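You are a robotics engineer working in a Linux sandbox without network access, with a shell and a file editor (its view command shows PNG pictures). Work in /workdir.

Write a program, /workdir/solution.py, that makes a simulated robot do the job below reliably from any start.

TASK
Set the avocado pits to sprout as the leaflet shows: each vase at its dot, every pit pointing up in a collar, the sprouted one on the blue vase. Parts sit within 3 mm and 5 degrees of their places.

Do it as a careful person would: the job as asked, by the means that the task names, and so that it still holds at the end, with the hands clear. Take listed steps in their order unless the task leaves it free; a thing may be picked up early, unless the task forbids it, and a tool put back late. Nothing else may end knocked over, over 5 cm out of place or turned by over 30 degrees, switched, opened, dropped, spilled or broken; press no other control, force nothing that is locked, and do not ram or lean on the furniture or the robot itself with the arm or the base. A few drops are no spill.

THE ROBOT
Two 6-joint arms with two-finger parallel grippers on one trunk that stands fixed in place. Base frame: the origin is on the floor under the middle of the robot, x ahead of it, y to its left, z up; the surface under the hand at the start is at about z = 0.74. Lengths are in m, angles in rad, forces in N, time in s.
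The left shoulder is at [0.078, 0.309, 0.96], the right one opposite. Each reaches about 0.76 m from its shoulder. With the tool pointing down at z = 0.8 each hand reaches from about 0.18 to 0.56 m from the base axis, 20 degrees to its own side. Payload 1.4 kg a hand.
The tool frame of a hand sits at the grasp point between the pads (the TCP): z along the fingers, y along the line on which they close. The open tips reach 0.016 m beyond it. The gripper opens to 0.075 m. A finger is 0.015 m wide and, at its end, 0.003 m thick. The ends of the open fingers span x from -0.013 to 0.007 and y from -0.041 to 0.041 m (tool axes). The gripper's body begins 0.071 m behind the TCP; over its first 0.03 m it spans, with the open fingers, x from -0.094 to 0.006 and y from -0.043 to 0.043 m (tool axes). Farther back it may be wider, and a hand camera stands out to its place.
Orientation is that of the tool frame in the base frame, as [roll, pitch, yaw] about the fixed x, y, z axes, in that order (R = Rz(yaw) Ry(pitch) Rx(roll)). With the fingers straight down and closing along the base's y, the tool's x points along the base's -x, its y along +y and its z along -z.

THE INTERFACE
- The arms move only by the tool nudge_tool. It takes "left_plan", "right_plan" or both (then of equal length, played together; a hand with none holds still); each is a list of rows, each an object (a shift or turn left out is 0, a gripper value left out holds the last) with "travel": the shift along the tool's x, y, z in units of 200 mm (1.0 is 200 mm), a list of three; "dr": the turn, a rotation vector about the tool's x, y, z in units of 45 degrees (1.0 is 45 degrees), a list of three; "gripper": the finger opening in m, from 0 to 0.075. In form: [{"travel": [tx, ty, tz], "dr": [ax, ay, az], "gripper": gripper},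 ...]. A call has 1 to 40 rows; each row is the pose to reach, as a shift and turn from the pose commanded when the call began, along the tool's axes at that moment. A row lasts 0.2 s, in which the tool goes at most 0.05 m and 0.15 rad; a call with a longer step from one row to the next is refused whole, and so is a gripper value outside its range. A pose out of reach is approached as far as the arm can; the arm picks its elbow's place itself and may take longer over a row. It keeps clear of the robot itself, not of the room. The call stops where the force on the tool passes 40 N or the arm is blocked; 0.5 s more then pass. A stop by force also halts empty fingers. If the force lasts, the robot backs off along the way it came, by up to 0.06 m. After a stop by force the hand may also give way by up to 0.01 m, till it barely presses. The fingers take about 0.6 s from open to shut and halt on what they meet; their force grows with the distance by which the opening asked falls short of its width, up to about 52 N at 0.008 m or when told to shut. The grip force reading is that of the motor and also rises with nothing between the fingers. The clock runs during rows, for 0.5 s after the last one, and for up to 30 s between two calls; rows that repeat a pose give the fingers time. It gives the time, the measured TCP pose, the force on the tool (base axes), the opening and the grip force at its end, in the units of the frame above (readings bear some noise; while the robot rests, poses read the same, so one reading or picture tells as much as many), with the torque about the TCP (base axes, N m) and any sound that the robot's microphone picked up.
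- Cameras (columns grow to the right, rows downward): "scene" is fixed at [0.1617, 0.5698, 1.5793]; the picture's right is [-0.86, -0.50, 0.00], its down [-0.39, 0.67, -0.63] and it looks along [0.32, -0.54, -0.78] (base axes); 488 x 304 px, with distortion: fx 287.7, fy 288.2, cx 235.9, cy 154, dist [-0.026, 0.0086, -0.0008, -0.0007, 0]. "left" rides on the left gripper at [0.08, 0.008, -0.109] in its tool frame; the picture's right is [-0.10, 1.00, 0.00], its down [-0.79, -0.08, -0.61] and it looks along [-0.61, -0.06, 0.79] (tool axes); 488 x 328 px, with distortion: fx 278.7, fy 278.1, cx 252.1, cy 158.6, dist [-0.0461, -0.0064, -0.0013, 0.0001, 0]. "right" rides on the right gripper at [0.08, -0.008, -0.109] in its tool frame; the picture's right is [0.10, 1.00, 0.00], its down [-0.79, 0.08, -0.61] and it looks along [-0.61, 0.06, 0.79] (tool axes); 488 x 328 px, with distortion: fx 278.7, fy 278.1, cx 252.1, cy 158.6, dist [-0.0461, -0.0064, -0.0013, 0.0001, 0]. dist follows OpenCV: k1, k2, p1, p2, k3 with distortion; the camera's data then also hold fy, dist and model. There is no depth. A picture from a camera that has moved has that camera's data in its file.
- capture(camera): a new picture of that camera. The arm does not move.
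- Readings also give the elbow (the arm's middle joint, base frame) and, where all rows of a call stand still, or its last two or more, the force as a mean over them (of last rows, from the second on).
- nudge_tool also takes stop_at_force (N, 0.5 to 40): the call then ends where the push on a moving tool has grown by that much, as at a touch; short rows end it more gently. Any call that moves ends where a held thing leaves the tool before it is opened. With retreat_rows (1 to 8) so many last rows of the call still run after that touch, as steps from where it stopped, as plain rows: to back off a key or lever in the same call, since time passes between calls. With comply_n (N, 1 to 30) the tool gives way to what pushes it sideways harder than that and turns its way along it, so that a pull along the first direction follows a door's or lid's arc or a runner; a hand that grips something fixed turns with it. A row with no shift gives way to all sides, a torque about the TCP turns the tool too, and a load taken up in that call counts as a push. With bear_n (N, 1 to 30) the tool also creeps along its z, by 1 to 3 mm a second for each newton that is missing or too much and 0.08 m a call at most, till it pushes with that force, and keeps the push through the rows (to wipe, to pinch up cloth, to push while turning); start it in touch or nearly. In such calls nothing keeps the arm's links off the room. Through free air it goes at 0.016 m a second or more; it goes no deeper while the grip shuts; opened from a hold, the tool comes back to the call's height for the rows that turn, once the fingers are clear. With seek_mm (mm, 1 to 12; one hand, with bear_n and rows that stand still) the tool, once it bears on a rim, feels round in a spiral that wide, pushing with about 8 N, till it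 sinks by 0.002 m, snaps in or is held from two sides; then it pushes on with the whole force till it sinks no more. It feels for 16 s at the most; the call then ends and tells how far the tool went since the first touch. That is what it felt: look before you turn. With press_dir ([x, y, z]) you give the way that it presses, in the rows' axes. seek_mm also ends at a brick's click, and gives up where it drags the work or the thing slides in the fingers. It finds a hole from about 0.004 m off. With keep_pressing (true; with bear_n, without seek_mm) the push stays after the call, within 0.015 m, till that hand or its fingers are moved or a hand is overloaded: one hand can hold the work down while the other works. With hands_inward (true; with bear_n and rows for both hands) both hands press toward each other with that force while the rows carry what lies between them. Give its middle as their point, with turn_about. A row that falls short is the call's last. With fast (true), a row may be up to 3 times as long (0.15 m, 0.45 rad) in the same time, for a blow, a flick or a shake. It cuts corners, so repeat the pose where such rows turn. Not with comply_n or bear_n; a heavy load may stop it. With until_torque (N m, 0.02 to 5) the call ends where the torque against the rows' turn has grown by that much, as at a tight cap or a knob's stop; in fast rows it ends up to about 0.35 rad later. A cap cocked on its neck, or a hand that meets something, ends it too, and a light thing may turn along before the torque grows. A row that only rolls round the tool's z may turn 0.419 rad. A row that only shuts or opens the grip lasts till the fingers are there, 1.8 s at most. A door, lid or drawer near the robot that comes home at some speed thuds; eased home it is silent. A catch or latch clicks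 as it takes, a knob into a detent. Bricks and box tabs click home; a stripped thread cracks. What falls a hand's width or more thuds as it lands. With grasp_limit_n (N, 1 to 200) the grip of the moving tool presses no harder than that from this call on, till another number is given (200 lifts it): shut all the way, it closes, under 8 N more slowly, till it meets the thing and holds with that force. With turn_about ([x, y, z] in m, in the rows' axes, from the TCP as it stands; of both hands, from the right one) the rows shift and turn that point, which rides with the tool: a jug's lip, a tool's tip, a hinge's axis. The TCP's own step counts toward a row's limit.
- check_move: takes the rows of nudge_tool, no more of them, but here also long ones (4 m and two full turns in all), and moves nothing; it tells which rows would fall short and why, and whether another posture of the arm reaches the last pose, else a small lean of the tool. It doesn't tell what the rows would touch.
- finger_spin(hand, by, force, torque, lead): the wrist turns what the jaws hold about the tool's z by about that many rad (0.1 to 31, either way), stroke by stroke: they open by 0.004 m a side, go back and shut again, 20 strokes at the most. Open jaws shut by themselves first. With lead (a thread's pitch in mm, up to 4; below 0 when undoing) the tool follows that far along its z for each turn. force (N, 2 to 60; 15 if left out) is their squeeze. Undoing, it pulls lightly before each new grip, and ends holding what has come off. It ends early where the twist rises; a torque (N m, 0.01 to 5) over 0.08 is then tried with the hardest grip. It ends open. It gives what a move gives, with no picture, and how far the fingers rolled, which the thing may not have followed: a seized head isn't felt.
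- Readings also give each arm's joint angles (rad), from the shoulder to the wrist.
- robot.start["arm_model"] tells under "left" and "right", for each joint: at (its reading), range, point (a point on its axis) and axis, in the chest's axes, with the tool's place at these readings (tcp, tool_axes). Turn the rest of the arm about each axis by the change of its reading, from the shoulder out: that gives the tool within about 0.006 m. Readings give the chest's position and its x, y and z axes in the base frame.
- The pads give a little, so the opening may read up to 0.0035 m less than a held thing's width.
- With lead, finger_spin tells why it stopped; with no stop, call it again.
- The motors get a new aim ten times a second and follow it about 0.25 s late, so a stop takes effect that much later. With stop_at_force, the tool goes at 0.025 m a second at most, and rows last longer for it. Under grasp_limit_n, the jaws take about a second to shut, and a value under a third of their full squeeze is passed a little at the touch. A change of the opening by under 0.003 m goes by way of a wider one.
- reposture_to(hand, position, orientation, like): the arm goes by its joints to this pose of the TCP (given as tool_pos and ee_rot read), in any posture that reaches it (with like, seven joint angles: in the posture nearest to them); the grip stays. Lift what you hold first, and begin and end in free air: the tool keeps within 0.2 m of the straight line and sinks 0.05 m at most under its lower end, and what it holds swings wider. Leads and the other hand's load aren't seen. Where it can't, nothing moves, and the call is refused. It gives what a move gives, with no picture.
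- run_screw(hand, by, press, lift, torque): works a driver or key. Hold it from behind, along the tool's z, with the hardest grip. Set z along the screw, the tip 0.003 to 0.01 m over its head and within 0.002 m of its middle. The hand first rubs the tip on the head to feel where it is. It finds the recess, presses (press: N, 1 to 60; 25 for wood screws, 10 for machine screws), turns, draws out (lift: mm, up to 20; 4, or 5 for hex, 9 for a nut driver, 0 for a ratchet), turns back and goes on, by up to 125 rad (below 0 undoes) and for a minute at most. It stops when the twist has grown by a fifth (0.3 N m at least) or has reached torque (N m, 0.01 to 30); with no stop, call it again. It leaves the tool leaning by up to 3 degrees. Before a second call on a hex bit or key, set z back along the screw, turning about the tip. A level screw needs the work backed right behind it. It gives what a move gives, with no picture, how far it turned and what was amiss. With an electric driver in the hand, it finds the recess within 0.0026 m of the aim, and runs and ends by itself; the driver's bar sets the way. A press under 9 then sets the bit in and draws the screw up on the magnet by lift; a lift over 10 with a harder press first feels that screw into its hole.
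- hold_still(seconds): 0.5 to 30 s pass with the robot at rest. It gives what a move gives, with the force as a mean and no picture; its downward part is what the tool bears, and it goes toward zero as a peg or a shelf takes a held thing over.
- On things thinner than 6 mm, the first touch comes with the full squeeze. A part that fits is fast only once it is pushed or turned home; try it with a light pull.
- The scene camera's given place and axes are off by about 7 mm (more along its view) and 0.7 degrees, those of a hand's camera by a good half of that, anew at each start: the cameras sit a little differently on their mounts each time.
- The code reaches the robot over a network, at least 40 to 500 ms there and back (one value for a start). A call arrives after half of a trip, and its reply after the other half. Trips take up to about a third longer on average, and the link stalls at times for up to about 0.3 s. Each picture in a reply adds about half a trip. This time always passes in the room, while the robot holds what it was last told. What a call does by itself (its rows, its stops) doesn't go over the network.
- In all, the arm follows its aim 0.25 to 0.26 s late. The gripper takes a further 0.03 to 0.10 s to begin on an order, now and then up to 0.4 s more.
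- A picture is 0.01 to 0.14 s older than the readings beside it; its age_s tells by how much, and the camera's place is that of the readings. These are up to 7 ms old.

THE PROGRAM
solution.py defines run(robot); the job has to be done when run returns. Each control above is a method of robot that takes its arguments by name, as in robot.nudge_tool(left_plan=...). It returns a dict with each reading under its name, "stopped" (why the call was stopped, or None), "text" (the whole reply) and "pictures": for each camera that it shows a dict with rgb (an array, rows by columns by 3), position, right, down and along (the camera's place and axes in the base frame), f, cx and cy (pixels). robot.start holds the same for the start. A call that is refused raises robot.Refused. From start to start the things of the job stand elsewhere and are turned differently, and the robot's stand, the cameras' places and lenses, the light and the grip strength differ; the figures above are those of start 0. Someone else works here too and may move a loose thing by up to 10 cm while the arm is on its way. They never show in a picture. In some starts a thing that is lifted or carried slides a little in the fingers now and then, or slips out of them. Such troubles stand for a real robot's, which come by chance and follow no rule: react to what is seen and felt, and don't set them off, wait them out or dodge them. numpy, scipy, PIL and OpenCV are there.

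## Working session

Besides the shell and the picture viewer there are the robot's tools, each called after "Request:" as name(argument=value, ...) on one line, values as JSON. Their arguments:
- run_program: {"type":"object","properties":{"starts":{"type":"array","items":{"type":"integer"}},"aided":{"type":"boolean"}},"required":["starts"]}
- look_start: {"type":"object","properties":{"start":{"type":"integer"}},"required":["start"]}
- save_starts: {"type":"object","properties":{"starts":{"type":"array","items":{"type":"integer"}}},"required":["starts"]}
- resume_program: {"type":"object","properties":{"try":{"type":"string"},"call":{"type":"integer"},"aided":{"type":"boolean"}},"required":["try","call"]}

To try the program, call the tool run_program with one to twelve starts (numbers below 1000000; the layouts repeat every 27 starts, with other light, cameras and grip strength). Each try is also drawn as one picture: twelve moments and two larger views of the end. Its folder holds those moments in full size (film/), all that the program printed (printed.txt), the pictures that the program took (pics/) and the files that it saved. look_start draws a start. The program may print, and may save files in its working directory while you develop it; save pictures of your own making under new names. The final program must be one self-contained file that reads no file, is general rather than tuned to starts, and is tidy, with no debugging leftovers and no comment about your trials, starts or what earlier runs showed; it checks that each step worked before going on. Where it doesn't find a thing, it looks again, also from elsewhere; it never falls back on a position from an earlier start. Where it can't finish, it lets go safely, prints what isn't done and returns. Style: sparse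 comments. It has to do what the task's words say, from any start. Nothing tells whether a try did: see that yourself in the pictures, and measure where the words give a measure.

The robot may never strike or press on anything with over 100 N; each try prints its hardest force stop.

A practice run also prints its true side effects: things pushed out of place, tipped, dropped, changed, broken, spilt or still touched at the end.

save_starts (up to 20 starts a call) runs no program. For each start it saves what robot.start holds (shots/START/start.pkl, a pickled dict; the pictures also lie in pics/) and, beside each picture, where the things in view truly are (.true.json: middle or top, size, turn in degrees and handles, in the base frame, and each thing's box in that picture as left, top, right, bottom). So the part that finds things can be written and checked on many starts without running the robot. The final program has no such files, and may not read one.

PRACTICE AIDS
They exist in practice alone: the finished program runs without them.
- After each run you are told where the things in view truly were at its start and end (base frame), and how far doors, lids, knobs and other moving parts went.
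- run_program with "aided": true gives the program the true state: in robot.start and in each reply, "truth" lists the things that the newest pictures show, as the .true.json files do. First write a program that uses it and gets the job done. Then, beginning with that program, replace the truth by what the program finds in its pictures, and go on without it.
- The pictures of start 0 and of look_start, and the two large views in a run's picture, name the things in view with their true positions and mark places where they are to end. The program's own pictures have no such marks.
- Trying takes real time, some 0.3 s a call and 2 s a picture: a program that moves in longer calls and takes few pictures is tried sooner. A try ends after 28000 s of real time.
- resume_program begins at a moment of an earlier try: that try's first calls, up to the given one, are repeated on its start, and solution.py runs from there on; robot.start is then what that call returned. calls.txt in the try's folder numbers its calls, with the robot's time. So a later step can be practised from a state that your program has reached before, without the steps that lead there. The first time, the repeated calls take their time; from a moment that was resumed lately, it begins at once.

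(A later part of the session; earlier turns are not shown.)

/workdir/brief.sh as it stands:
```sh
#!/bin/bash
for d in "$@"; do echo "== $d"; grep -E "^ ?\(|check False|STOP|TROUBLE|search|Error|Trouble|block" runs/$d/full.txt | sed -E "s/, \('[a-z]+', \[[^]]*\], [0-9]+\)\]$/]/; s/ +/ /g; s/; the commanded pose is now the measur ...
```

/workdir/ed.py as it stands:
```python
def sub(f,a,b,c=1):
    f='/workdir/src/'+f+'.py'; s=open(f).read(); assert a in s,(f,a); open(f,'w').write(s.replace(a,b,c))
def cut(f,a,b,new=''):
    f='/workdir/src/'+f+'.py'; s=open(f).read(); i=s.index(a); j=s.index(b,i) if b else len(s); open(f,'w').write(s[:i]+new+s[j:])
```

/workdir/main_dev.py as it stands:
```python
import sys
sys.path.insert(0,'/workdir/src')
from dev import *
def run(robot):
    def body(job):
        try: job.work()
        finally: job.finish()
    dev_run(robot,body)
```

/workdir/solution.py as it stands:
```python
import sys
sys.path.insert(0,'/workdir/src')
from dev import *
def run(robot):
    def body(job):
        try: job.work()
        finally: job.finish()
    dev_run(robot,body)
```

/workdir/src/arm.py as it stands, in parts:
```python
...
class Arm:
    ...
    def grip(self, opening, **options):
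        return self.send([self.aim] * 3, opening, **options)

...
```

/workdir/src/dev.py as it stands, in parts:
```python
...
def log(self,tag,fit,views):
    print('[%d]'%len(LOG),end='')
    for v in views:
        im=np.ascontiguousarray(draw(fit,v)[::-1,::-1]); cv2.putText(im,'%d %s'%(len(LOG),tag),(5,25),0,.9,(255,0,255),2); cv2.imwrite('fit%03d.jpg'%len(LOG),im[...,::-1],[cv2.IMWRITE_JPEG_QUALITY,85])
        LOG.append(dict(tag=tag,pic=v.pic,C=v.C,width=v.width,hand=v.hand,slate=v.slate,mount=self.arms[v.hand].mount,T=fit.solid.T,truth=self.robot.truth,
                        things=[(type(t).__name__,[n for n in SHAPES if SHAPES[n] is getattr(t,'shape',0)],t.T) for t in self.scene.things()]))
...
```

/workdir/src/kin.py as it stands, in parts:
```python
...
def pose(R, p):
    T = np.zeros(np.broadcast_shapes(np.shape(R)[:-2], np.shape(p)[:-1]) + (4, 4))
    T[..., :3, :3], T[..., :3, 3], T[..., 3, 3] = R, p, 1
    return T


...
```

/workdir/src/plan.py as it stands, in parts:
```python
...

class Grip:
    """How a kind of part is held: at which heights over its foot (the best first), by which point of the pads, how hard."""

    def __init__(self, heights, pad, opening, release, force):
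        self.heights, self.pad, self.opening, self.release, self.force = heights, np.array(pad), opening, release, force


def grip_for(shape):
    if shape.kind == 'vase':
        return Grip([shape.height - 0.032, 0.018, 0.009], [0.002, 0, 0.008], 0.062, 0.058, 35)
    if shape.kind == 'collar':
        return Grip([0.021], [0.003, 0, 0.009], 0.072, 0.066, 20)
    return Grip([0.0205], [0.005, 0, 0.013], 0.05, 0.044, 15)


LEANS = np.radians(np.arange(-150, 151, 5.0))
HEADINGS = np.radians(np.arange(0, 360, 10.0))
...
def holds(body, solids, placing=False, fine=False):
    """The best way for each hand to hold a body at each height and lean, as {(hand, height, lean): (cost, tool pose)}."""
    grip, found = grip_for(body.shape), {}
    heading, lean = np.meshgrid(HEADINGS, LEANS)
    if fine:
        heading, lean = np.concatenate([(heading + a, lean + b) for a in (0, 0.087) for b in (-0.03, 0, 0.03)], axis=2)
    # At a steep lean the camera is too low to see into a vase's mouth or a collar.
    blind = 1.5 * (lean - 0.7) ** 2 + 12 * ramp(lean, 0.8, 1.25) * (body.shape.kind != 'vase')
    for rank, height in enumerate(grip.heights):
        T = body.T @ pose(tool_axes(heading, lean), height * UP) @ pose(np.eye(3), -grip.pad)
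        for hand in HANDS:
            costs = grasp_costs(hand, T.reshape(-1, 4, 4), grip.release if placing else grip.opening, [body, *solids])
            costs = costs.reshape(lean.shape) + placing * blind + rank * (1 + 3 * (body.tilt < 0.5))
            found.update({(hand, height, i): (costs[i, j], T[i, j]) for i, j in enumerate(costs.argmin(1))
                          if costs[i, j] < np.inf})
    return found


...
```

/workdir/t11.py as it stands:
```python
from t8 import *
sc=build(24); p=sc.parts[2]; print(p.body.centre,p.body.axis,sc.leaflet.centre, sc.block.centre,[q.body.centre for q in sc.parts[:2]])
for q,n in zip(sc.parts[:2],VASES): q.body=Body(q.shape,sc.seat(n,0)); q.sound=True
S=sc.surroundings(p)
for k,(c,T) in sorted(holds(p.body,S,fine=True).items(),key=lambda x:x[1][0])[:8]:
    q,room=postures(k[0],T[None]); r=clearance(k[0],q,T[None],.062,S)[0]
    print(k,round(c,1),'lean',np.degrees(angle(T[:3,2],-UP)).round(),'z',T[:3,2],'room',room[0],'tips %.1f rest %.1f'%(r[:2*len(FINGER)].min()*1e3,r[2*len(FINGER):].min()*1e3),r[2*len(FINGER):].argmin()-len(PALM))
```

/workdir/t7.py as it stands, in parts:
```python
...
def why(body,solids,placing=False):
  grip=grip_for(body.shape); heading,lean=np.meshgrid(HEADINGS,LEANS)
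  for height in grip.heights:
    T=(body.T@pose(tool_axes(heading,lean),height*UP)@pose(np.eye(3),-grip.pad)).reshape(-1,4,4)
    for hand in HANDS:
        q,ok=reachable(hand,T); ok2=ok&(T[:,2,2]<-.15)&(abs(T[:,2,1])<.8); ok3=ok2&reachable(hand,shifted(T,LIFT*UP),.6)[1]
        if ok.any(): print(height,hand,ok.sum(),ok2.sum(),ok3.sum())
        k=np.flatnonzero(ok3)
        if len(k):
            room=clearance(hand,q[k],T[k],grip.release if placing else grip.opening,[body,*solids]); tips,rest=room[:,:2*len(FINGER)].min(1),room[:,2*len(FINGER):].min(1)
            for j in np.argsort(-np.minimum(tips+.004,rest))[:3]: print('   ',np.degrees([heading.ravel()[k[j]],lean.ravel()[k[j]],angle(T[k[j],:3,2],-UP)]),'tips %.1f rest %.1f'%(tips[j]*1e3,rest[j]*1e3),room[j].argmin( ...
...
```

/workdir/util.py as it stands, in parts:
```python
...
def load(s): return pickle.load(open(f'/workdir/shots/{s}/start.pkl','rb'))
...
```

View /workdir/v/a.png

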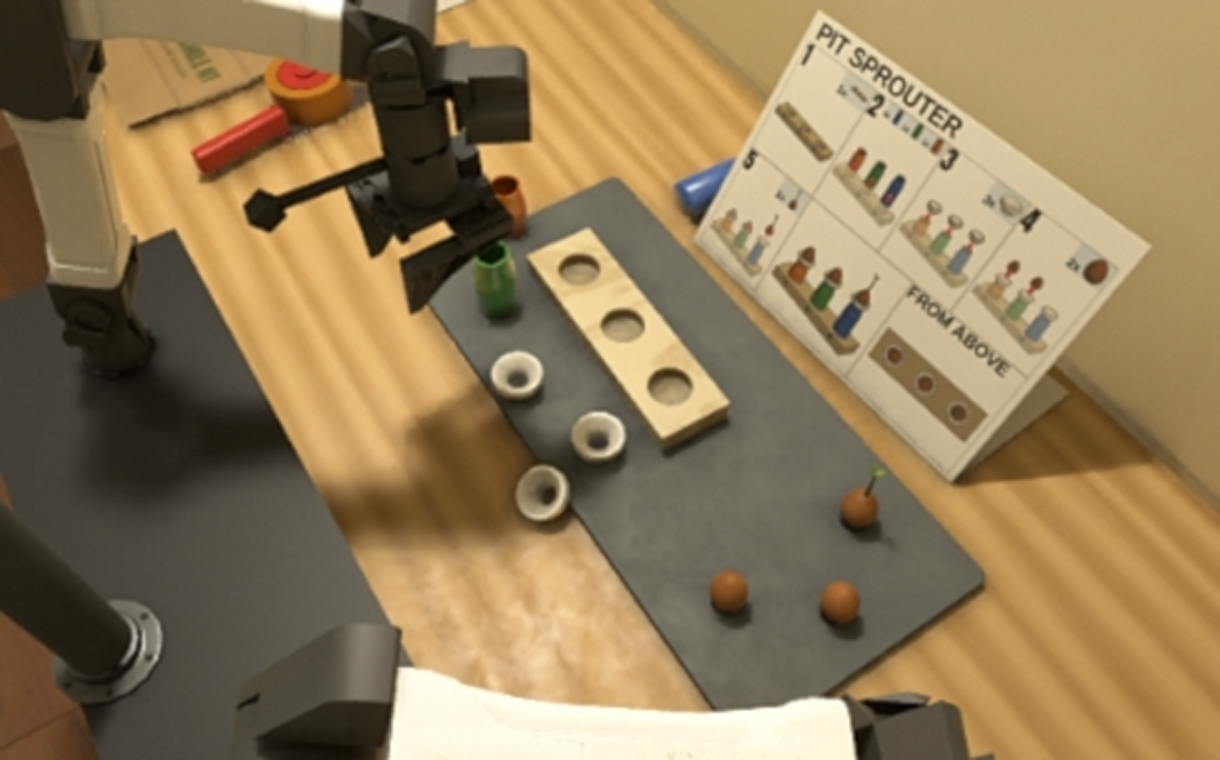

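```bash
cd /workdir; export OMP_NUM_THREADS=1 OPENBLAS_NUM_THREADS=1; python - <<'E'
from ed import *
cut('plan',"class Grip:","LEANS =",'''class Grip:
    """How a kind of part is held. ways are (height over its foot, x and z of the pads' point), the best first."""

    def __init__(self, ways, opening, release, force):
        self.ways, self.opening, self.release, self.force = ways, opening, release, force


def grip_for(shape):
    if shape.kind == 'vase':
        return Grip([(shape.height - 0.032, 0.002, 0.008), (0.018, 0.002, 0.008), (0.009, 0.004, 0.011)], 0.062, 0.058, 35)
    if shape.kind == 'collar':
        return Grip([(0.021, 0.003, 0.009)], 0.072, 0.066, 20)
    return Grip([(0.0205, 0.005, 0.013)], 0.05, 0.044, 15)


''')
sub('plan',"for rank, height in enumerate(grip.heights):","for rank, (height, x, z) in enumerate(grip.ways):")
sub('plan',"pose(np.eye(3), -grip.pad)","pose(np.eye(3), [-x, 0, -z])")
E
sed -i 's/for height in grip.heights:/for height,x,z in grip.ways:/; s/-grip.pad/[-x,0,-z]/' t7.py; python t11.py; cat > judge.py <<'E'
import sys,pickle,numpy as np
sys.path.insert(0,'/workdir/src')
from job import *
for d in sys.argv[1:]:
    L,shots,cal=pickle.load(open(f'runs/{d}/log.pkl','rb')); T=shots[-1]['truth'] or []
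    for s in shots[::-1][:3]:
        T=T+[t for t in s['truth'] or [] if not any(u['name']==t['name'] and np.allclose(u.get('centre',0),t.get('centre',0),atol=.01) for u in T)]
    b=[t for t in T if 'block' in t['name']]
    if not b: print(d,'no block'); continue
    b=b[0]; a=np.radians(b['yaw']); out=[]
    for k,n in zip((-1,0,1),VASES):
        c=np.array(b['centre'][:2])+k*.095*np.array([np.cos(a),np.sin(a)])
        st=sorted([t for t in T if 'centre' in t and any(w in t['name'] for w in ('sprouting','collar','pit')) and np.linalg.norm(t['centre'][:2]-c)<.02],key=lambda t:t['centre'][2])
        out.append(n[0]+': '+' '.join('%s%.0fmm/%d°'%(t['name'][0],np.linalg.norm(t['centre'][:2]-c)*1e3,t.get('tilt',0)) for t in st))
    print(d,' | '.join(out))
E
python judge.py 019_start24 019_start21 018_start7; cp main_dev.py solution.py
```

```text
[0.77 0.23 0.76] [1. 0. 0.] [ 0.79 -0.02  0.88] [0.53 0.1  0.77] [array([0.51, 0.32, 0.79]), array([0.44, 0.22, 0.8 ])]
('left', 0.009, 56) 7.8 lean 45.0 z [ 0.67 -0.26 -0.7 ] room [2.48 0.7  0.39 1.15 1.29 1.81] tips 6.4 rest 6.2 7
('left', 0.009, 57) 10.1 lean 43.0 z [ 0.69  0.   -0.73] room [2.39 0.71 0.4  1.12 1.46 1.98] tips 6.1 rest 4.4 7
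019_start24 o: o1mm/0° w1mm/0° p1mm/1° | g: g1mm/0° w2mm/0° p2mm/1° | b: b1mm/0° w1mm/0° s2mm/0°
019_start21 o: o1mm/0° w1mm/0° p1mm/1° | g: g1mm/0° w1mm/0° p1mm/2° | b: b1mm/0° w2mm/0° s1mm/3°Traceback (most recent call last):
  File "/workdir/judge.py", line 5, in <module>
    L,shots,cal=pickle.load(open(f'runs/{d}/log.pkl','rb')); T=shots[-1]['truth'] or []
    ^^^^^^^^^^^
ValueError: too many values to unpack (expected 3)
```

Request:
run_program(starts=[0,3,24], aided=true)

```text
start 0: the program ran to its end; ended at 2970 s after 1426 calls; force stops 0; side effects: none; picture: runs/025_start0/film.png
truly, at the start (base frame, m): stone vase block middle [0.664, -0.008, 0.767], turned 84.0 degrees; orange sprouting vase middle [0.512, 0.235, 0.787], turned 92.0 degrees; white pit collar middle [0.497, 0.07, 0.765], turned -23.0 degrees; plain avocado pit middle [0.496, -0.256, 0.781], turned -90.0 degrees; green sprouting vase middle [0.391, 0.1, 0.785], turned 157.0 degrees; white pit collar middle [0.384, -0.015, 0.753], turned -131.0 degrees; plain avocado pit middle [0.576, -0.321, 0.781], turned -90.0 degrees; blue sprouting vase middle [0.583, 0.376, 0.764], turned -178.0 degrees; white pit collar middle [0.406, -0.156, 0.754], turned -19.0 degrees; sprouted avocado pit middle [0.656, -0.256, 0.801], turned -90.0 degrees; red tape gun middle [0.424, 0.619, 0.769], turned 10.0 degrees; short slate board middle [0.574, -0.046, 0.751], turned -90.0 degrees; brown carton right bottom flap middle [0.265, 0.79, 0.744], turned to -0.0 degrees (shut 90.0, open 0.0); brown carton right wall middle [0.35, 0.79, 0.744], turned to 2.0 degrees (shut 90.0, open 0.0); brown carton back bottom flap middle [0.261, 0.825, 0.751], turned to 0.0 degrees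 (shut 90.0, open 0.0)
truly, at the end (base frame, m): stone vase block middle [0.664, -0.008, 0.767], turned 84.0 degrees; orange sprouting vase middle [0.653, -0.102, 0.799], turned 73.0 degrees; white pit collar middle [0.559, -0.146, 0.771], turned 34.0 degrees; plain avocado pit middle [0.743, -0.043, 0.756], turned 129.0 degrees; green sprouting vase middle [0.665, -0.007, 0.809], turned 131.0 degrees; white pit collar middle [0.739, -0.052, 0.772], turned 18.0 degrees; plain avocado pit middle [0.502, 0.008, 0.768], turned 87.0 degrees; blue sprouting vase middle [0.675, 0.086, 0.819], turned 45.0 degrees; white pit collar middle [0.676, 0.086, 0.877], turned 35.0 degrees; sprouted avocado pit middle [0.675, 0.086, 0.919], turned -64.0 degrees; red tape gun middle [0.424, 0.619, 0.769], turned 10.0 degrees
truly, parts that move: brown carton right bottom flap turns from 90 (shut) to 0 (open) degrees: -0 at the start, -0 to -0 on the way, -0 at the end; brown carton right wall turns from 90 (shut) to 0 (open) degrees: 2 at the start, 2 to 2 on the way, 2 at the end; brown carton back bottom flap turns from 90 (shut) to 0 (open) degrees: 0 at the start, 0 to 0 on the way, 0 at the end; brown carton right top flap turns from 90 (shut) to 0 (open) degrees: -0 at the start, -0 to -0 on the way, -0 at the end
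cpu 347 pics 376 done 101000000 trouble 5 watch.Trouble: a part could not be seated

start 3: the program ran to its end; ended at 2017 s after 867 calls; force stops 0; side effects: none; picture: runs/025_start3/film.png
truly, at the start (base frame, m): stone vase block middle [0.591, 0.084, 0.767], turned -101.0 degrees; orange sprouting vase middle [0.482, 0.449, 0.764], turned 7.0 degrees; white pit collar middle [0.384, 0.161, 0.765], turned 50.0 degrees; plain avocado pit middle [0.445, -0.16, 0.781], turned -90.0 degrees; green sprouting vase middle [0.501, 0.312, 0.797], turned 55.0 degrees; white pit collar middle [0.471, 0.043, 0.765], turned 169.0 degrees; plain avocado pit middle [0.525, -0.225, 0.781], turned -90.0 degrees; blue sprouting vase middle [0.757, 0.346, 0.764], turned -91.0 degrees; white pit collar middle [0.437, -0.078, 0.765], turned -143.0 degrees; sprouted avocado pit middle [0.606, -0.16, 0.801], turned -90.0 degrees; short slate board middle [0.525, 0.05, 0.751], turned -90.0 degrees
truly, at the end (base frame, m): stone vase block middle [0.591, 0.084, 0.767], turned -101.0 degrees; orange sprouting vase middle [0.61, 0.177, 0.799], turned -176.0 degrees; white pit collar middle [0.573, -0.008, 0.877], turned 20.0 degrees; plain avocado pit middle [0.609, 0.177, 0.858], turned 111.0 degrees; green sprouting vase middle [0.59, 0.084, 0.809], turned 34.0 degrees; white pit collar middle [0.608, 0.177, 0.837], turned -168.0 degrees; plain avocado pit middle [0.59, 0.085, 0.878], turned -129.0 degrees; blue sprouting vase middle [0.572, -0.009, 0.819], turned -177.0 degrees; white pit collar middle [0.59, 0.085, 0.857], turned -115.0 degrees; sprouted avocado pit middle [0.573, -0.009, 0.919], turned -105.0 degrees; red tape gun middle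 [0.374, 0.719, 0.769], turned 10.0 degrees
truly, parts that move: brown carton right wall turns from 90 (shut) to 0 (open) degrees: 2 at the start, 2 to 2 on the way, 2 at the end
cpu 454 pics 271 done 011011011 trouble 2 watch.Trouble: a part could not be seated

start 24: the program ran to its end; ended at 638 s after 388 calls; force stops 0; side effects: none; picture: runs/025_start24/film.png
truly, at the start (base frame, m): stone vase block middle [0.533, 0.102, 0.767], turned 88.0 degrees; orange sprouting vase middle [0.513, 0.324, 0.787], turned 39.0 degrees; white pit collar middle [0.404, 0.113, 0.765], turned 31.0 degrees; plain avocado pit middle [0.445, -0.21, 0.781], turned -90.0 degrees; green sprouting vase middle [0.441, 0.224, 0.797], turned -19.0 degrees; white pit collar middle [0.435, 0.0, 0.765], turned -90.0 degrees; plain avocado pit middle [0.525, -0.275, 0.781], turned -90.0 degrees; blue sprouting vase middle [0.765, 0.235, 0.764], turned -91.0 degrees; white pit collar middle [0.359, -0.021, 0.758], turned -90.0 degrees; sprouted avocado pit middle [0.606, -0.21, 0.801], turned -90.0 degrees; short slate board middle [0.525, 0.0, 0.751], turned -90.0 degrees
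truly, at the end (base frame, m): stone vase block middle [0.533, 0.102, 0.767], turned 88.0 degrees; orange sprouting vase middle [0.531, 0.007, 0.799], turned 9.0 degrees; white pit collar middle [0.535, 0.102, 0.857], turned 40.0 degrees; plain avocado pit middle [0.532, 0.006, 0.858], turned -71.0 degrees; green sprouting vase middle [0.534, 0.102, 0.809], turned -30.0 degrees; white pit collar middle [0.532, 0.006, 0.837], turned -80.0 degrees; plain avocado pit middle [0.535, 0.102, 0.878], turned -49.0 degrees; blue sprouting vase middle [0.536, 0.198, 0.819], turned -82.0 degrees; white pit collar middle [0.537, 0.198, 0.877], turned -91.0 degrees; sprouted avocado pit middle [0.537, 0.197, 0.919], turned -90.0 degrees; red tape gun middle [0.374, 0.669, 0.769], turned 10.0 degrees
truly, parts that move: brown carton right wall turns from 90 (shut) to 0 (open) degrees: 2 at the start, 2 to 2 on the way, 2 at the end; brown carton right bottom flap turns from 90 (shut) to 0 (open) degrees: -0 at the start, -0 to -0 on the way, -0 at the end; brown carton back top flap turns from 90 (shut) to 0 (open) degrees: 0 at the start, 0 to 0 on the way, 0 at the end; brown carton back wall turns from 90 (shut) to 0 (open) degrees: 178 at the start, 178 to 178 on the way, 178 at the end
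cpu 32 pics 100 done 111111111 trouble 0 [128]    track sprout [(88, 0.83, 0.73, 2.4)] [0.38 0.29 0.6
```

```bash
cd /workdir; ./brief.sh 025_start0 | head -70; python judge.py 025_start24 025_start3
```

```text
== 025_start0
 (orange, 0) orange left 2.2 h 0.037 lean 60 t 80
 (green, 0) green right 0.4 h 0.057 lean 55 t 133
 (blue, 0) blue left 0.5 h 0.077 lean 14 stopover t 188
 (blue, 0) blue left 0.6 h 0.077 lean 25 t 240
 (orange, 1) collar right 0.1 h 0.021 lean 45 t 306
 (green, 1) collar right 6.1 h 0.021 lean 55 t 360
 (blue, 1) collar left 2.4 h 0.021 lean 50 t 406
 STOP row 7 (left hand): the held thing left the tool [-0.2 0. 0.6] 0.0285 
 TROUBLE the lift was stopped
 (blue, 1) collar left 0.1 h 0.021 lean 49 stopover t 508
 (blue, 1) collar left 2.2 h 0.021 lean 50 t 552
 (orange, 2) pit right 1.0 h 0.021 lean 45 t 597
 (green, 2) pit right 5.5 h 0.021 lean 55 t 657
 (blue, 2) sprout right 0.1 h 0.021 lean 55 stopover t 715
 (blue, 2) sprout left 7.6 h 0.021 lean 55 t 760
[213] search [collar] [ 0.65 -0.13 0.8 ]
 search [collar] [ 0.56 -0.1 0.77]
 search [collar] [ 0.62 -0.19 0.77]
 search [collar] [ 0.74 -0.01 0.76]
 search [collar] [ 0.68 -0.13 0.8 ]
 search [collar] [ 0.59 -0.43 0.76]
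 search [collar] [ 0.35 -0.49 0.76]
 search [collar] [0.61 0.2 0.77]
 search [collar] [0.34 0.35 0.76]
 search [collar] [0.31 0.02 0.76]
 search [collar] [ 0.83 -0.49 0.76]
 search [collar] [0.52 0.41 0.76]
 search [collar] [ 0.65 -0.13 0.8 ]
 search [collar] [ 0.56 -0.1 0.77]
 search [collar] [ 0.65 -0.19 0.77]
 search [collar] [ 0.74 -0.04 0.76]
 search [collar] [ 0.65 -0.43 0.76]
 search [collar] [0.34 0.14 0.76]
 search [collar] [0.79 0.35 0.76]
[215] search [collar] [0.34 0.38 0.76]
 search [collar] [ 0.35 -0.52 0.76]
 search [collar] [ 0.68 -0.07 0.8 ]
 search [collar] [ 0.86 -0.49 0.76]
 search [collar] [0.61 0.38 0.76]
 TROUBLE no way was found to take the part
[237] search [collar] [ 0.65 -0.1 0.8 ]
 search [collar] [ 0.71 -0.13 0.77]
 search [collar] [0.73 0.02 0.76]
 search [collar] [ 0.35 -0.46 0.76]
 search [collar] [ 0.83 -0.49 0.76]
 search [collar] [0.31 0.41 0.76]
 search [collar] [0.85 0.35 0.76]
[241] check False [ 3.78 -5.88 56.87] [-1.63 2.96 -4.46] [(orange, [0.654, -0.102, 0.799], 0)]
 (orange, 0) orange right 3.1 h 0.037 lean 58 t 1119
 (orange, 1) collar right 4.6 h 0.021 lean 56 t 1169
 STOP row 4 (right hand): the force on the tool changed by as much as was asked; the commanded pose now lies on the rows lin [-3.9
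[274] search [collar] [ 0.65 -0.1 0.8 ]
 search [collar] [ 0.68 -0.16 0.77]
 search [collar] [ 0.53 -0.13 0.77]
 search [collar] [ 0.74 -0.04 0.76]
 TROUBLE no way was found to take the part
[300] search [collar, pit] [ 0.71 -0.13 0.77]
 search [collar, pit] [0.73 0.02 0.76]
 search [collar, pit] [ 0.35 -0.46 0.76]
 search [collar, pit] [ 0.83 -0.52 0.76]
 search [collar, pit] [0.31 0.41 0.76]
 search [collar, pit] [0.85 0.35 0.76]
 search [collar, pit] [ 0.71 -0.13 0.77]
 search [collar, pit] [ 0.26 -0.34 0.76]
 search [collar, pit] [0.73 0.02 0.76]
 search [collar, pit] [ 0.5 -0.58 0.76]
 search [collar, pit] [0.25 0.02 0.76]
 search [collar, pit] [0.25 0.17 0.76]
 search [collar, pit] [ 0.65 -0.16 0.77]
025_start24 o: o1mm/0° w3mm/0° p3mm/1° | g: g1mm/0° w2mm/0° p2mm/0° | b: b1mm/0° w1mm/0° s1mm/2°
025_start3 o: o1mm/0° w1mm/0° p0mm/10° | g: g1mm/0° w1mm/0° p1mm/1° | b: b1mm/0° w1mm/0° s0mm/2°
```

```bash
cd /workdir; ./brief.sh 025_start3 | head -70
```

```text
== 025_start3
 (orange, 0) orange left 1.6 h 0.037 lean 29 t 79
 (green, 0) green left 0.3 h 0.057 lean 40 t 127
 (blue, 0) blue left 2.5 h 0.018 lean 47 stopover t 167
 (blue, 0) blue left 0.8 h 0.077 lean 27 t 212
 (orange, 1) collar left 0.1 h 0.021 lean 40 t 291
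 (orange, 1) collar left 0.1 h 0.021 lean 40 t 304
 (green, 1) collar left 0.1 h 0.021 lean 40 t 350
 (blue, 1) collar right 0.1 h 0.021 lean 40 t 390
 (orange, 2) pit right 0.0 h 0.021 lean 15 stopover t 432
 (orange, 2) pit left 1.4 h 0.021 lean 44 t 468
 (orange, 2) pit left 1.0 h 0.021 lean 35 t 498
 (orange, 2) pit right 0.0 h 0.021 lean 15 stopover t 526
 (orange, 2) pit right 2.4 h 0.021 lean 58 stopover t 585
 (orange, 2) pit left 0.5 h 0.021 lean 27 stopover t 649
 (orange, 2) pit left 1.0 h 0.021 lean 42 t 703
 (green, 2) pit left 1.0 h 0.021 lean 37 stopover t 760
 (green, 2) pit left 1.0 h 0.021 lean 46 t 823
 (blue, 2) sprout right 2.4 h 0.021 lean 45 t 886
 search [collar] [0.53 0.17 0.77]
 search [collar] [0.65 0.11 0.77]
 search [collar] [0.59 0.08 0.8 ]
 search [collar] [0.65 0.23 0.77]
 search [collar] [0.5 0.29 0.77]
[182] search [collar] [0.65 0.11 0.77]
 search [collar] [ 0.33 -0.37 0.76]
 search [collar] [ 0.75 -0.4 0.76]
[183] search [collar] [ 0.26 -0.13 0.76]
 search [collar] [0.23 0.35 0.76]
 search [collar] [ 0.48 -0.46 0.76]
 search [collar] [0.8 0.47 0.76]
 search [collar] [0.53 0.17 0.77]
 search [collar] [0.65 0.11 0.77]
 search [collar] [0.62 0.11 0.8 ]
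 search [collar] [0.59 0.26 0.77]
 search [collar] [0.44 0.26 0.77]
[184] search [collar] [ 0.33 -0.37 0.76]
[185] search [collar] [ 0.75 -0.37 0.76]
 search [collar] [0.23 0.38 0.76]
[186] search [collar] [ 0.57 -0.46 0.76]
 TROUBLE no way was found to take the part
 search [collar] [0.65 0.11 0.77]
 search [collar] [0.62 0.08 0.8 ]
 search [collar] [0.77 0.32 0.76]
 search [collar] [ 0.3 -0.37 0.76]
[212] search [collar] [ 0.78 -0.43 0.76]
 search [collar] [0.26 0.47 0.76]
 search [collar] [ 0.48 -0.46 0.76]
 search [collar] [0.65 0.11 0.77]
 search [collar] [ 0.21 -0.28 0.76]
 search [collar] [ 0.63 -0.49 0.76]
 search [collar] [0.38 0.47 0.76]
 search [collar] [0.59 0.08 0.8 ]
 search [collar] [0.53 0.17 0.77]
 search [collar] [0.65 0.11 0.77]
 search [collar] [0.59 0.08 0.8 ]
 search [collar] [0.65 0.23 0.77]
 search [collar] [0.5 0.29 0.77]
 search [collar] [0.65 0.11 0.77]
 search [collar] [ 0.65 -0.01 0.77]
 search [collar] [0.32 0.29 0.76]
 search [collar] [ 0.33 -0.37 0.76]
 search [collar] [ 0.75 -0.4 0.76]
 search [collar] [0.8 0.47 0.76]
[216] TROUBLE no way was found to take the part
[242] check False [ 1.11 -0.96 57.28] [-1.3 0.38 -5.18] [(orange, [0.61, 0.177, 0.799], 0)]
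 (orange, 0) orange left 1.7 h 0.037 lean 59 t 1517
[253] check False [ 9.68 -2.52 56.42] [-7.24 1.43 -4.71] [(orange, [0.61, 0.177, 0.799], 0)]
 (orange, 0) orange left 3.9 h 0.037 lean 55 t 1559
 search [orange] [0.59 0.17 0.8 ]
```

```bash
cd /workdir; awk '/orange., 2/{f=1} f' runs/025_start3/full.txt | grep -v "lower\|^$\|  at \|route" | head -112 | cut -c1-190
```

```text
 ('orange', 2) pit right cost 0.0 h 0.021 lean 15 stopover t 432
    track pit [(72, 0.96, 0.86, 1.6), (72, 0.95, 0.86, 0.4)] [0.51 0.6  0.05]
[92]    track pit [(106, 0.96, 0.87, 0.7), (106, 0.96, 0.87, 0.4)] [-0.85 -1.03  0.41]
    shut 0.034 [0.39 0.24 0.79]
    in hand [(81, 0.97, [1.7, 0.4, -0.4, -0.5, 0.6, -0.7]), (81, 0.97, [1.7, 1.9, -0.6, -0.8, 0.6, -0.2])] 0.034
[94]    late [8.84 3.83 7.3 ] 1.7102468092954428
    late [9.04 3.83 7.2 ] 1.7105009258890176
    late [9.14 3.93 7.2 ] 1.711148696513336
    late [9.14 3.93 7.1 ] 1.7112299506140731
    in hand [(68, 0.11, [0.0, 0.0, -0.0, -0.1, 0.1, -0.1]), (80, 0.52, [1.0, 2.6, -0.4, -2.5, 0.4, -8.7]), (66, 0.56, [-0.8, 12.7, 0.2, -5.5, 0.3, -3.2]), (65, 0.59, [-0.8, 18.2, 0.2, -6.3, 
    track pit [(53, 0.83, 0.86, 1.9)] [4.56 3.27 0.83]
[96]
 ('orange', 2) pit left cost 1.4 h 0.021 lean 44 direct t 468
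    track pit [(80, 0.33, 0.64, 3.2), (80, 0.29, 0.67, 1.9)] [-5.81  0.34  0.  ]
[97]   ? pit [ 0.4  -0.16  0.75] (0.96, 0.82, 0.96, 95, False)
   leaf 0.0
   confirm pit [ 0.4  -0.17  0.77] 0.96 [(0.89, 0.85, 0.89, 94)]
[98]
 ('orange', 2) pit left cost 1.0 h 0.021 lean 35 direct t 498
    track pit [(76, 0.29, 0.69, 3.0), (77, 0.32, 0.73, 0.1)] [-6.81  0.39 -0.19]
[99]   ? pit [ 0.44 -0.16  0.75] (0.95, 0.87, 0.95, 114, False)
   leaf 0.0
   confirm pit [ 0.44 -0.16  0.77] 0.95 [(0.9, 0.87, 0.9, 113)]
[100]
 ('orange', 2) pit right cost 0.0 h 0.021 lean 15 stopover t 526
    track pit [(70, 0.93, 0.83, 112.9)] [-0.56 -0.42  1.78]
[101]    track pit [(94, 0.92, 0.85, 112.5)] [-0.23 -0.31  0.2 ]
    shut 0.0344 [-0.14 -0.02  0.15]
    in hand [(82, 0.96, [0.4, 0.1, 0.4, -1.0, 0.2, -0.2]), (82, 0.96, [0.4, -0.5, 0.4, -1.1, 0.2, -0.1])] 0.0344
[103]    in hand [(82, 0.93, [0.2, 0.0, 0.1, -1.0, 0.3, -0.4]), (82, 0.94, [0.2, -1.6, 0.1, -1.2, 0.3, -0.3])] 0.0344
    track pit [(224, 0.93, 0.77, 98.8)] [-0.73  2.88 -1.62]
[105]
 ('orange', 2) pit right cost 2.4 h 0.021 lean 58 stopover t 585
    track pit [(41, 0.93, 0.89, 94.3)] [-0.67 -2.67 -1.65]
[108]    track pit [(78, 0.82, 0.51, 95.3)] [-1.12  0.39 -0.49]
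    shut 0.034 [-1.13  0.25 -0.67]
    in hand [(70, 0.88, [-0.3, -0.1, -0.3, -1.0, 0.6, -0.5]), (69, 0.85, [-0.3, -1.6, -0.4, -1.1, 0.6, -0.2])] 0.034
[110]    in hand [(72, 0.93, [-0.1, -0.1, -0.2, -0.7, 0.5, -0.7]), (73, 0.94, [-0.1, -2.1, -0.2, -0.7, 0.6, -0.5])] 0.034
    track pit [(191, 0.81, 0.84, 7.7)] [ 0.25  2.62 -4.87]
[112]
 ('orange', 2) pit left cost 0.5 h 0.021 lean 27 stopover t 649
    track pit [(74, 0.95, 0.91, 98.2), (74, 0.95, 0.91, 98.8)] [-1.72 -0.87 -0.83]
[115]    track pit [(106, 0.91, 0.93, 101.9), (106, 0.86, 0.94, 98.9)] [0.42 0.19 0.87]
    shut 0.0344 [0.26 0.03 0.17]
    in hand [(86, 0.94, [-0.2, -0.0, 0.6, -0.3, 0.1, -0.4]), (86, 0.93, [-0.2, 0.3, 0.6, -0.2, 0.1, -0.5])] 0.0344
[117]    in hand [(86, 0.93, [-0.0, -0.0, 0.1, -0.3, 0.1, -0.2]), (86, 0.93, [-0.1, 0.2, 0.2, -0.3, 0.1, -0.3])] 0.0344
    track pit [(227, 0.9, 0.86, 99.1)] [-0.27  2.49 -0.69]
[119]
 ('orange', 2) pit left cost 1.0 h 0.021 lean 42 direct t 703
    track pit [(65, 0.95, 0.88, 7.6), (65, 0.92, 0.87, 7.7)] [-2.72 -2.1  -0.22]
[122]    track pit [(88, 0.91, 0.53, 7.8), (88, 0.91, 0.55, 7.7)] [-0.04  0.57  0.01]
    shut 0.0342 [ 1.65 -0.81  0.37]
    in hand [(86, 0.96, [-1.0, 0.1, 0.7, 0.7, -0.1, 0.0]), (87, 0.96, [-1.0, -0.1, 0.7, 0.8, -0.1, -0.1])] 0.0342
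[124]    in hand [(86, 0.96, [-1.1, 0.1, 0.8, 0.8, -0.0, -0.0]), (87, 0.96, [-1.1, 0.1, 0.8, 0.9, -0.0, -0.2])] 0.0342
[125]    under 136 0.58 [-0.51 -0.66  0.11] False
    in hand [(87, 0.95, [-1.2, 0.2, 0.8, 0.9, -0.0, -0.2]), (87, 0.96, [-1.2, 1.3, 0.8, 0.9, -0.0, -0.2])] 0.0342
[127]    under 134 0.69 [-0.76 -0.12 -0.29] False
    in hand [(71, 0.88, [-1.1, 0.1, 0.7, 0.8, -0.1, -0.1]), (70, 0.9, [-1.2, -0.2, 0.9, 1.2, 0.0, -0.5])] 0.0342
[129]    under 127 0.73 [-0.76 -0.59 -0.93] False
[130]      alight [-0.09  0.33  0.71] [0.8 0.1 0.1]
  down [-0.09  0.33  0.71] [('plain', [0.609, 0.179, 0.863], 1), ('white', [0.61, 0.178, 0.837], 0)]
    track pit [(160, 0.85, 0.73, 0.3)] [ 0.69 -0.79  0.1 ]
[131]  check True [-0.1   0.27 57.3 ] [ 0.73 -0.89  0.1 ] [('plain', [0.609, 0.178, 0.858], 1), ('white', [0.609, 0.178, 0.837], 0)]
 ('green', 2) pit left cost 1.0 h 0.021 lean 37 stopover t 760
    track pit [(74, 0.95, 0.91, 99.5), (74, 0.94, 0.91, 99.1)] [-0.81 -0.83 -1.12]
[134]    track pit [(108, 0.97, 0.91, 100.5), (108, 0.96, 0.89, 99.1)] [0.18 1.22 1.73]
    shut 0.0346 [-0.27  0.19  0.14]
    in hand [(88, 0.93, [-0.4, -0.0, 0.8, -0.4, 0.2, -0.3]), (88, 0.93, [-0.4, 0.2, 0.8, -0.4, 0.2, -0.3])] 0.0346
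[136]    in hand [(87, 0.97, [-0.3, 0.0, 0.6, -0.6, 0.2, 0.2]), (86, 0.97, [-0.4, -0.1, 0.6, -0.7, 0.2, 0.4])] 0.0346
    track pit [(181, 0.87, 0.76, 9.0)] [-0.32 -0.84  0.08]
[138]
 ('green', 2) pit left cost 1.0 h 0.021 lean 46 direct t 823
    track pit [(68, 0.91, 0.83, 9.2), (65, 0.91, 0.82, 9.0)] [-0.88  0.55  0.22]
[141]    track pit [(87, 0.89, 0.53, 8.4), (87, 0.89, 0.53, 8.9)] [-0.11  0.26 -0.13]
    shut 0.0347 [-0.71  0.63 -0.19]
    in hand [(85, 0.93, [-0.6, 0.1, 0.5, -0.4, 0.1, -0.6]), (85, 0.93, [-0.6, 0.3, 0.5, -0.4, 0.1, -0.6])] 0.0347
[143]    in hand [(85, 0.92, [-0.8, 0.0, 0.6, -0.4, 0.1, -0.6]), (85, 0.91, [-0.7, -0.2, 0.6, -0.3, 0.2, -0.7])] 0.0347
[144]    under 148 0.66 [-1.14 -0.58 -0.7 ] False
    in hand [(85, 0.94, [-0.6, 0.1, 0.5, -0.4, 0.1, -0.6]), (85, 0.94, [-0.6, 0.6, 0.5, -0.4, 0.1, -0.6])] 0.0347
[146]    under 135 0.68 [-0.55  0.69 -0.5 ] False
    in hand [(60, 0.91, [-0.7, 0.1, 0.6, -0.4, 0.1, -0.6]), (60, 0.91, [-0.7, 0.9, 0.6, -0.4, 0.1, -0.6])] 0.0347
[148]    under 126 0.73 [-1.    0.4  -0.82] False
[149]      alight [-0.03 -0.25  1.11] [ 1.7 -1.3 -0.7]
      alight [-0.09 -0.4   0.5 ] [-2.6  1.   0.1]
  down [-0.09 -0.4   0.5 ] [('plain', [0.591, 0.085, 0.882], 0), ('white', [0.59, 0.085, 0.857], 0)]
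    track pit [(152, 0.86, 0.77, 1.7)] [-0.29 -0.11 -0.38]
[150]  check True [-1.48  0.76 57.28] [ 0.28 -0.41 -0.37] [('plain', [0.59, 0.085, 0.878], 2), ('white', [0.59, 0.085, 0.857], 0)]
 ('blue', 2) sprout right cost 2.4 h 0.021 lean 45 direct t 886
    track sprout [(78, 0.72, 0.77, 0.7), (78, 0.75, 0.78, 0.3)] [-1.32 -0.1  -0.53]
[153]    track sprout [(92, 0.87, 0.63, 0.4), (92, 0.87, 0.64, 0.3)] [ 0.07 -0.67 -0.37]
    shut 0.034 [-0.6   0.32 -0.09]
    in hand [(86, 0.92, [-0.0, -0.0, 0.0, -0.7, 0.4, -0.2]), (86, 0.92, [-0.1, -0.3, 0.0, -0.8, 0.4, -0.2])] 0.034
[155]    in hand [(86, 0.88, [-0.1, -0.1, 0.1, -0.7, 0.4, -0.2]), (86, 0.88, [-0.1, -0.7, 0.1, -0.7, 0.4, -0.2])] 0.034
[156]    under 168 0.74 [-0.66 -0.03 -0.66] False
    in hand [(85, 0.9, [0.2, -0.0, -0.2, -0.6, 0.4, -0.4]), (85, 0.9, [0.2, -0.9, -0.2, -0.5, 0.4, -0.5])] 0.034
[158]    under 145 0.75 [-1.11  1.79  0.22] False
    in hand [(59, 0.91, [0.1, -0.0, -0.1, -0.7, 0.4, -0.2]), (59, 0.92, [0.0, 0.2, -0.1, -0.9, 0.4, -0.1])] 0.034
[160]    under 144 0.72 [-1.1   1.59 -1.05] False
[161]      alight [0.66 0.07 0.97] [0.8 0.9 1.9]
    track sprout [(156, 0.75, 0.77, 0.7)] [ 1.71  0.96 -0.71]
    track orange [(24, 0.78, 0.72, 1.3)] [0.33 1.37 0.16]
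[165]    track green [(58, 0.67, 0.92, 2.2)] [ 2.69  2.75 -2.22]
[166]    track blue [(49, 0.66, 0.8, 0.5)] [ 0.96  1.06 -1.41]
[168]    track collar [(147, 0.67, 0.46, 0.9)] [ 2.6   2.1  -0.65]
[169]    track collar [(93, 0.54, 0.41, 1.6)] [ 3.16  3.09 -0.36]
[171]    track collar [(186, 0.83, 0.47, 0.7)] [ 1.55  0.75 -1.32]
[173]    track pit [(57, 0.8, 0.85, 3.1)] [2.31 2.24 0.85]
[175]    track pit [(35, 0.89, 0.69, 0.8)] [0.31 2.87 2.07]
[177]    track sprout [(97, 0.78, 0.72, 1.3)] [ 0.3   0.01 -0.02]
    track green [(103, 0.68, 0.87, 0.5)] [ 1.43  1.32 -0.46]
[180]  check True [-0.37  0.36 57.3 ] [ 1.71  1.04 -0.46] [('green', [0.59, 0.084, 0.809], 0), ('white', [0.59, 0.085, 0.857], 0)]
   search ['collar'] [0.53 0.17 0.77]
```

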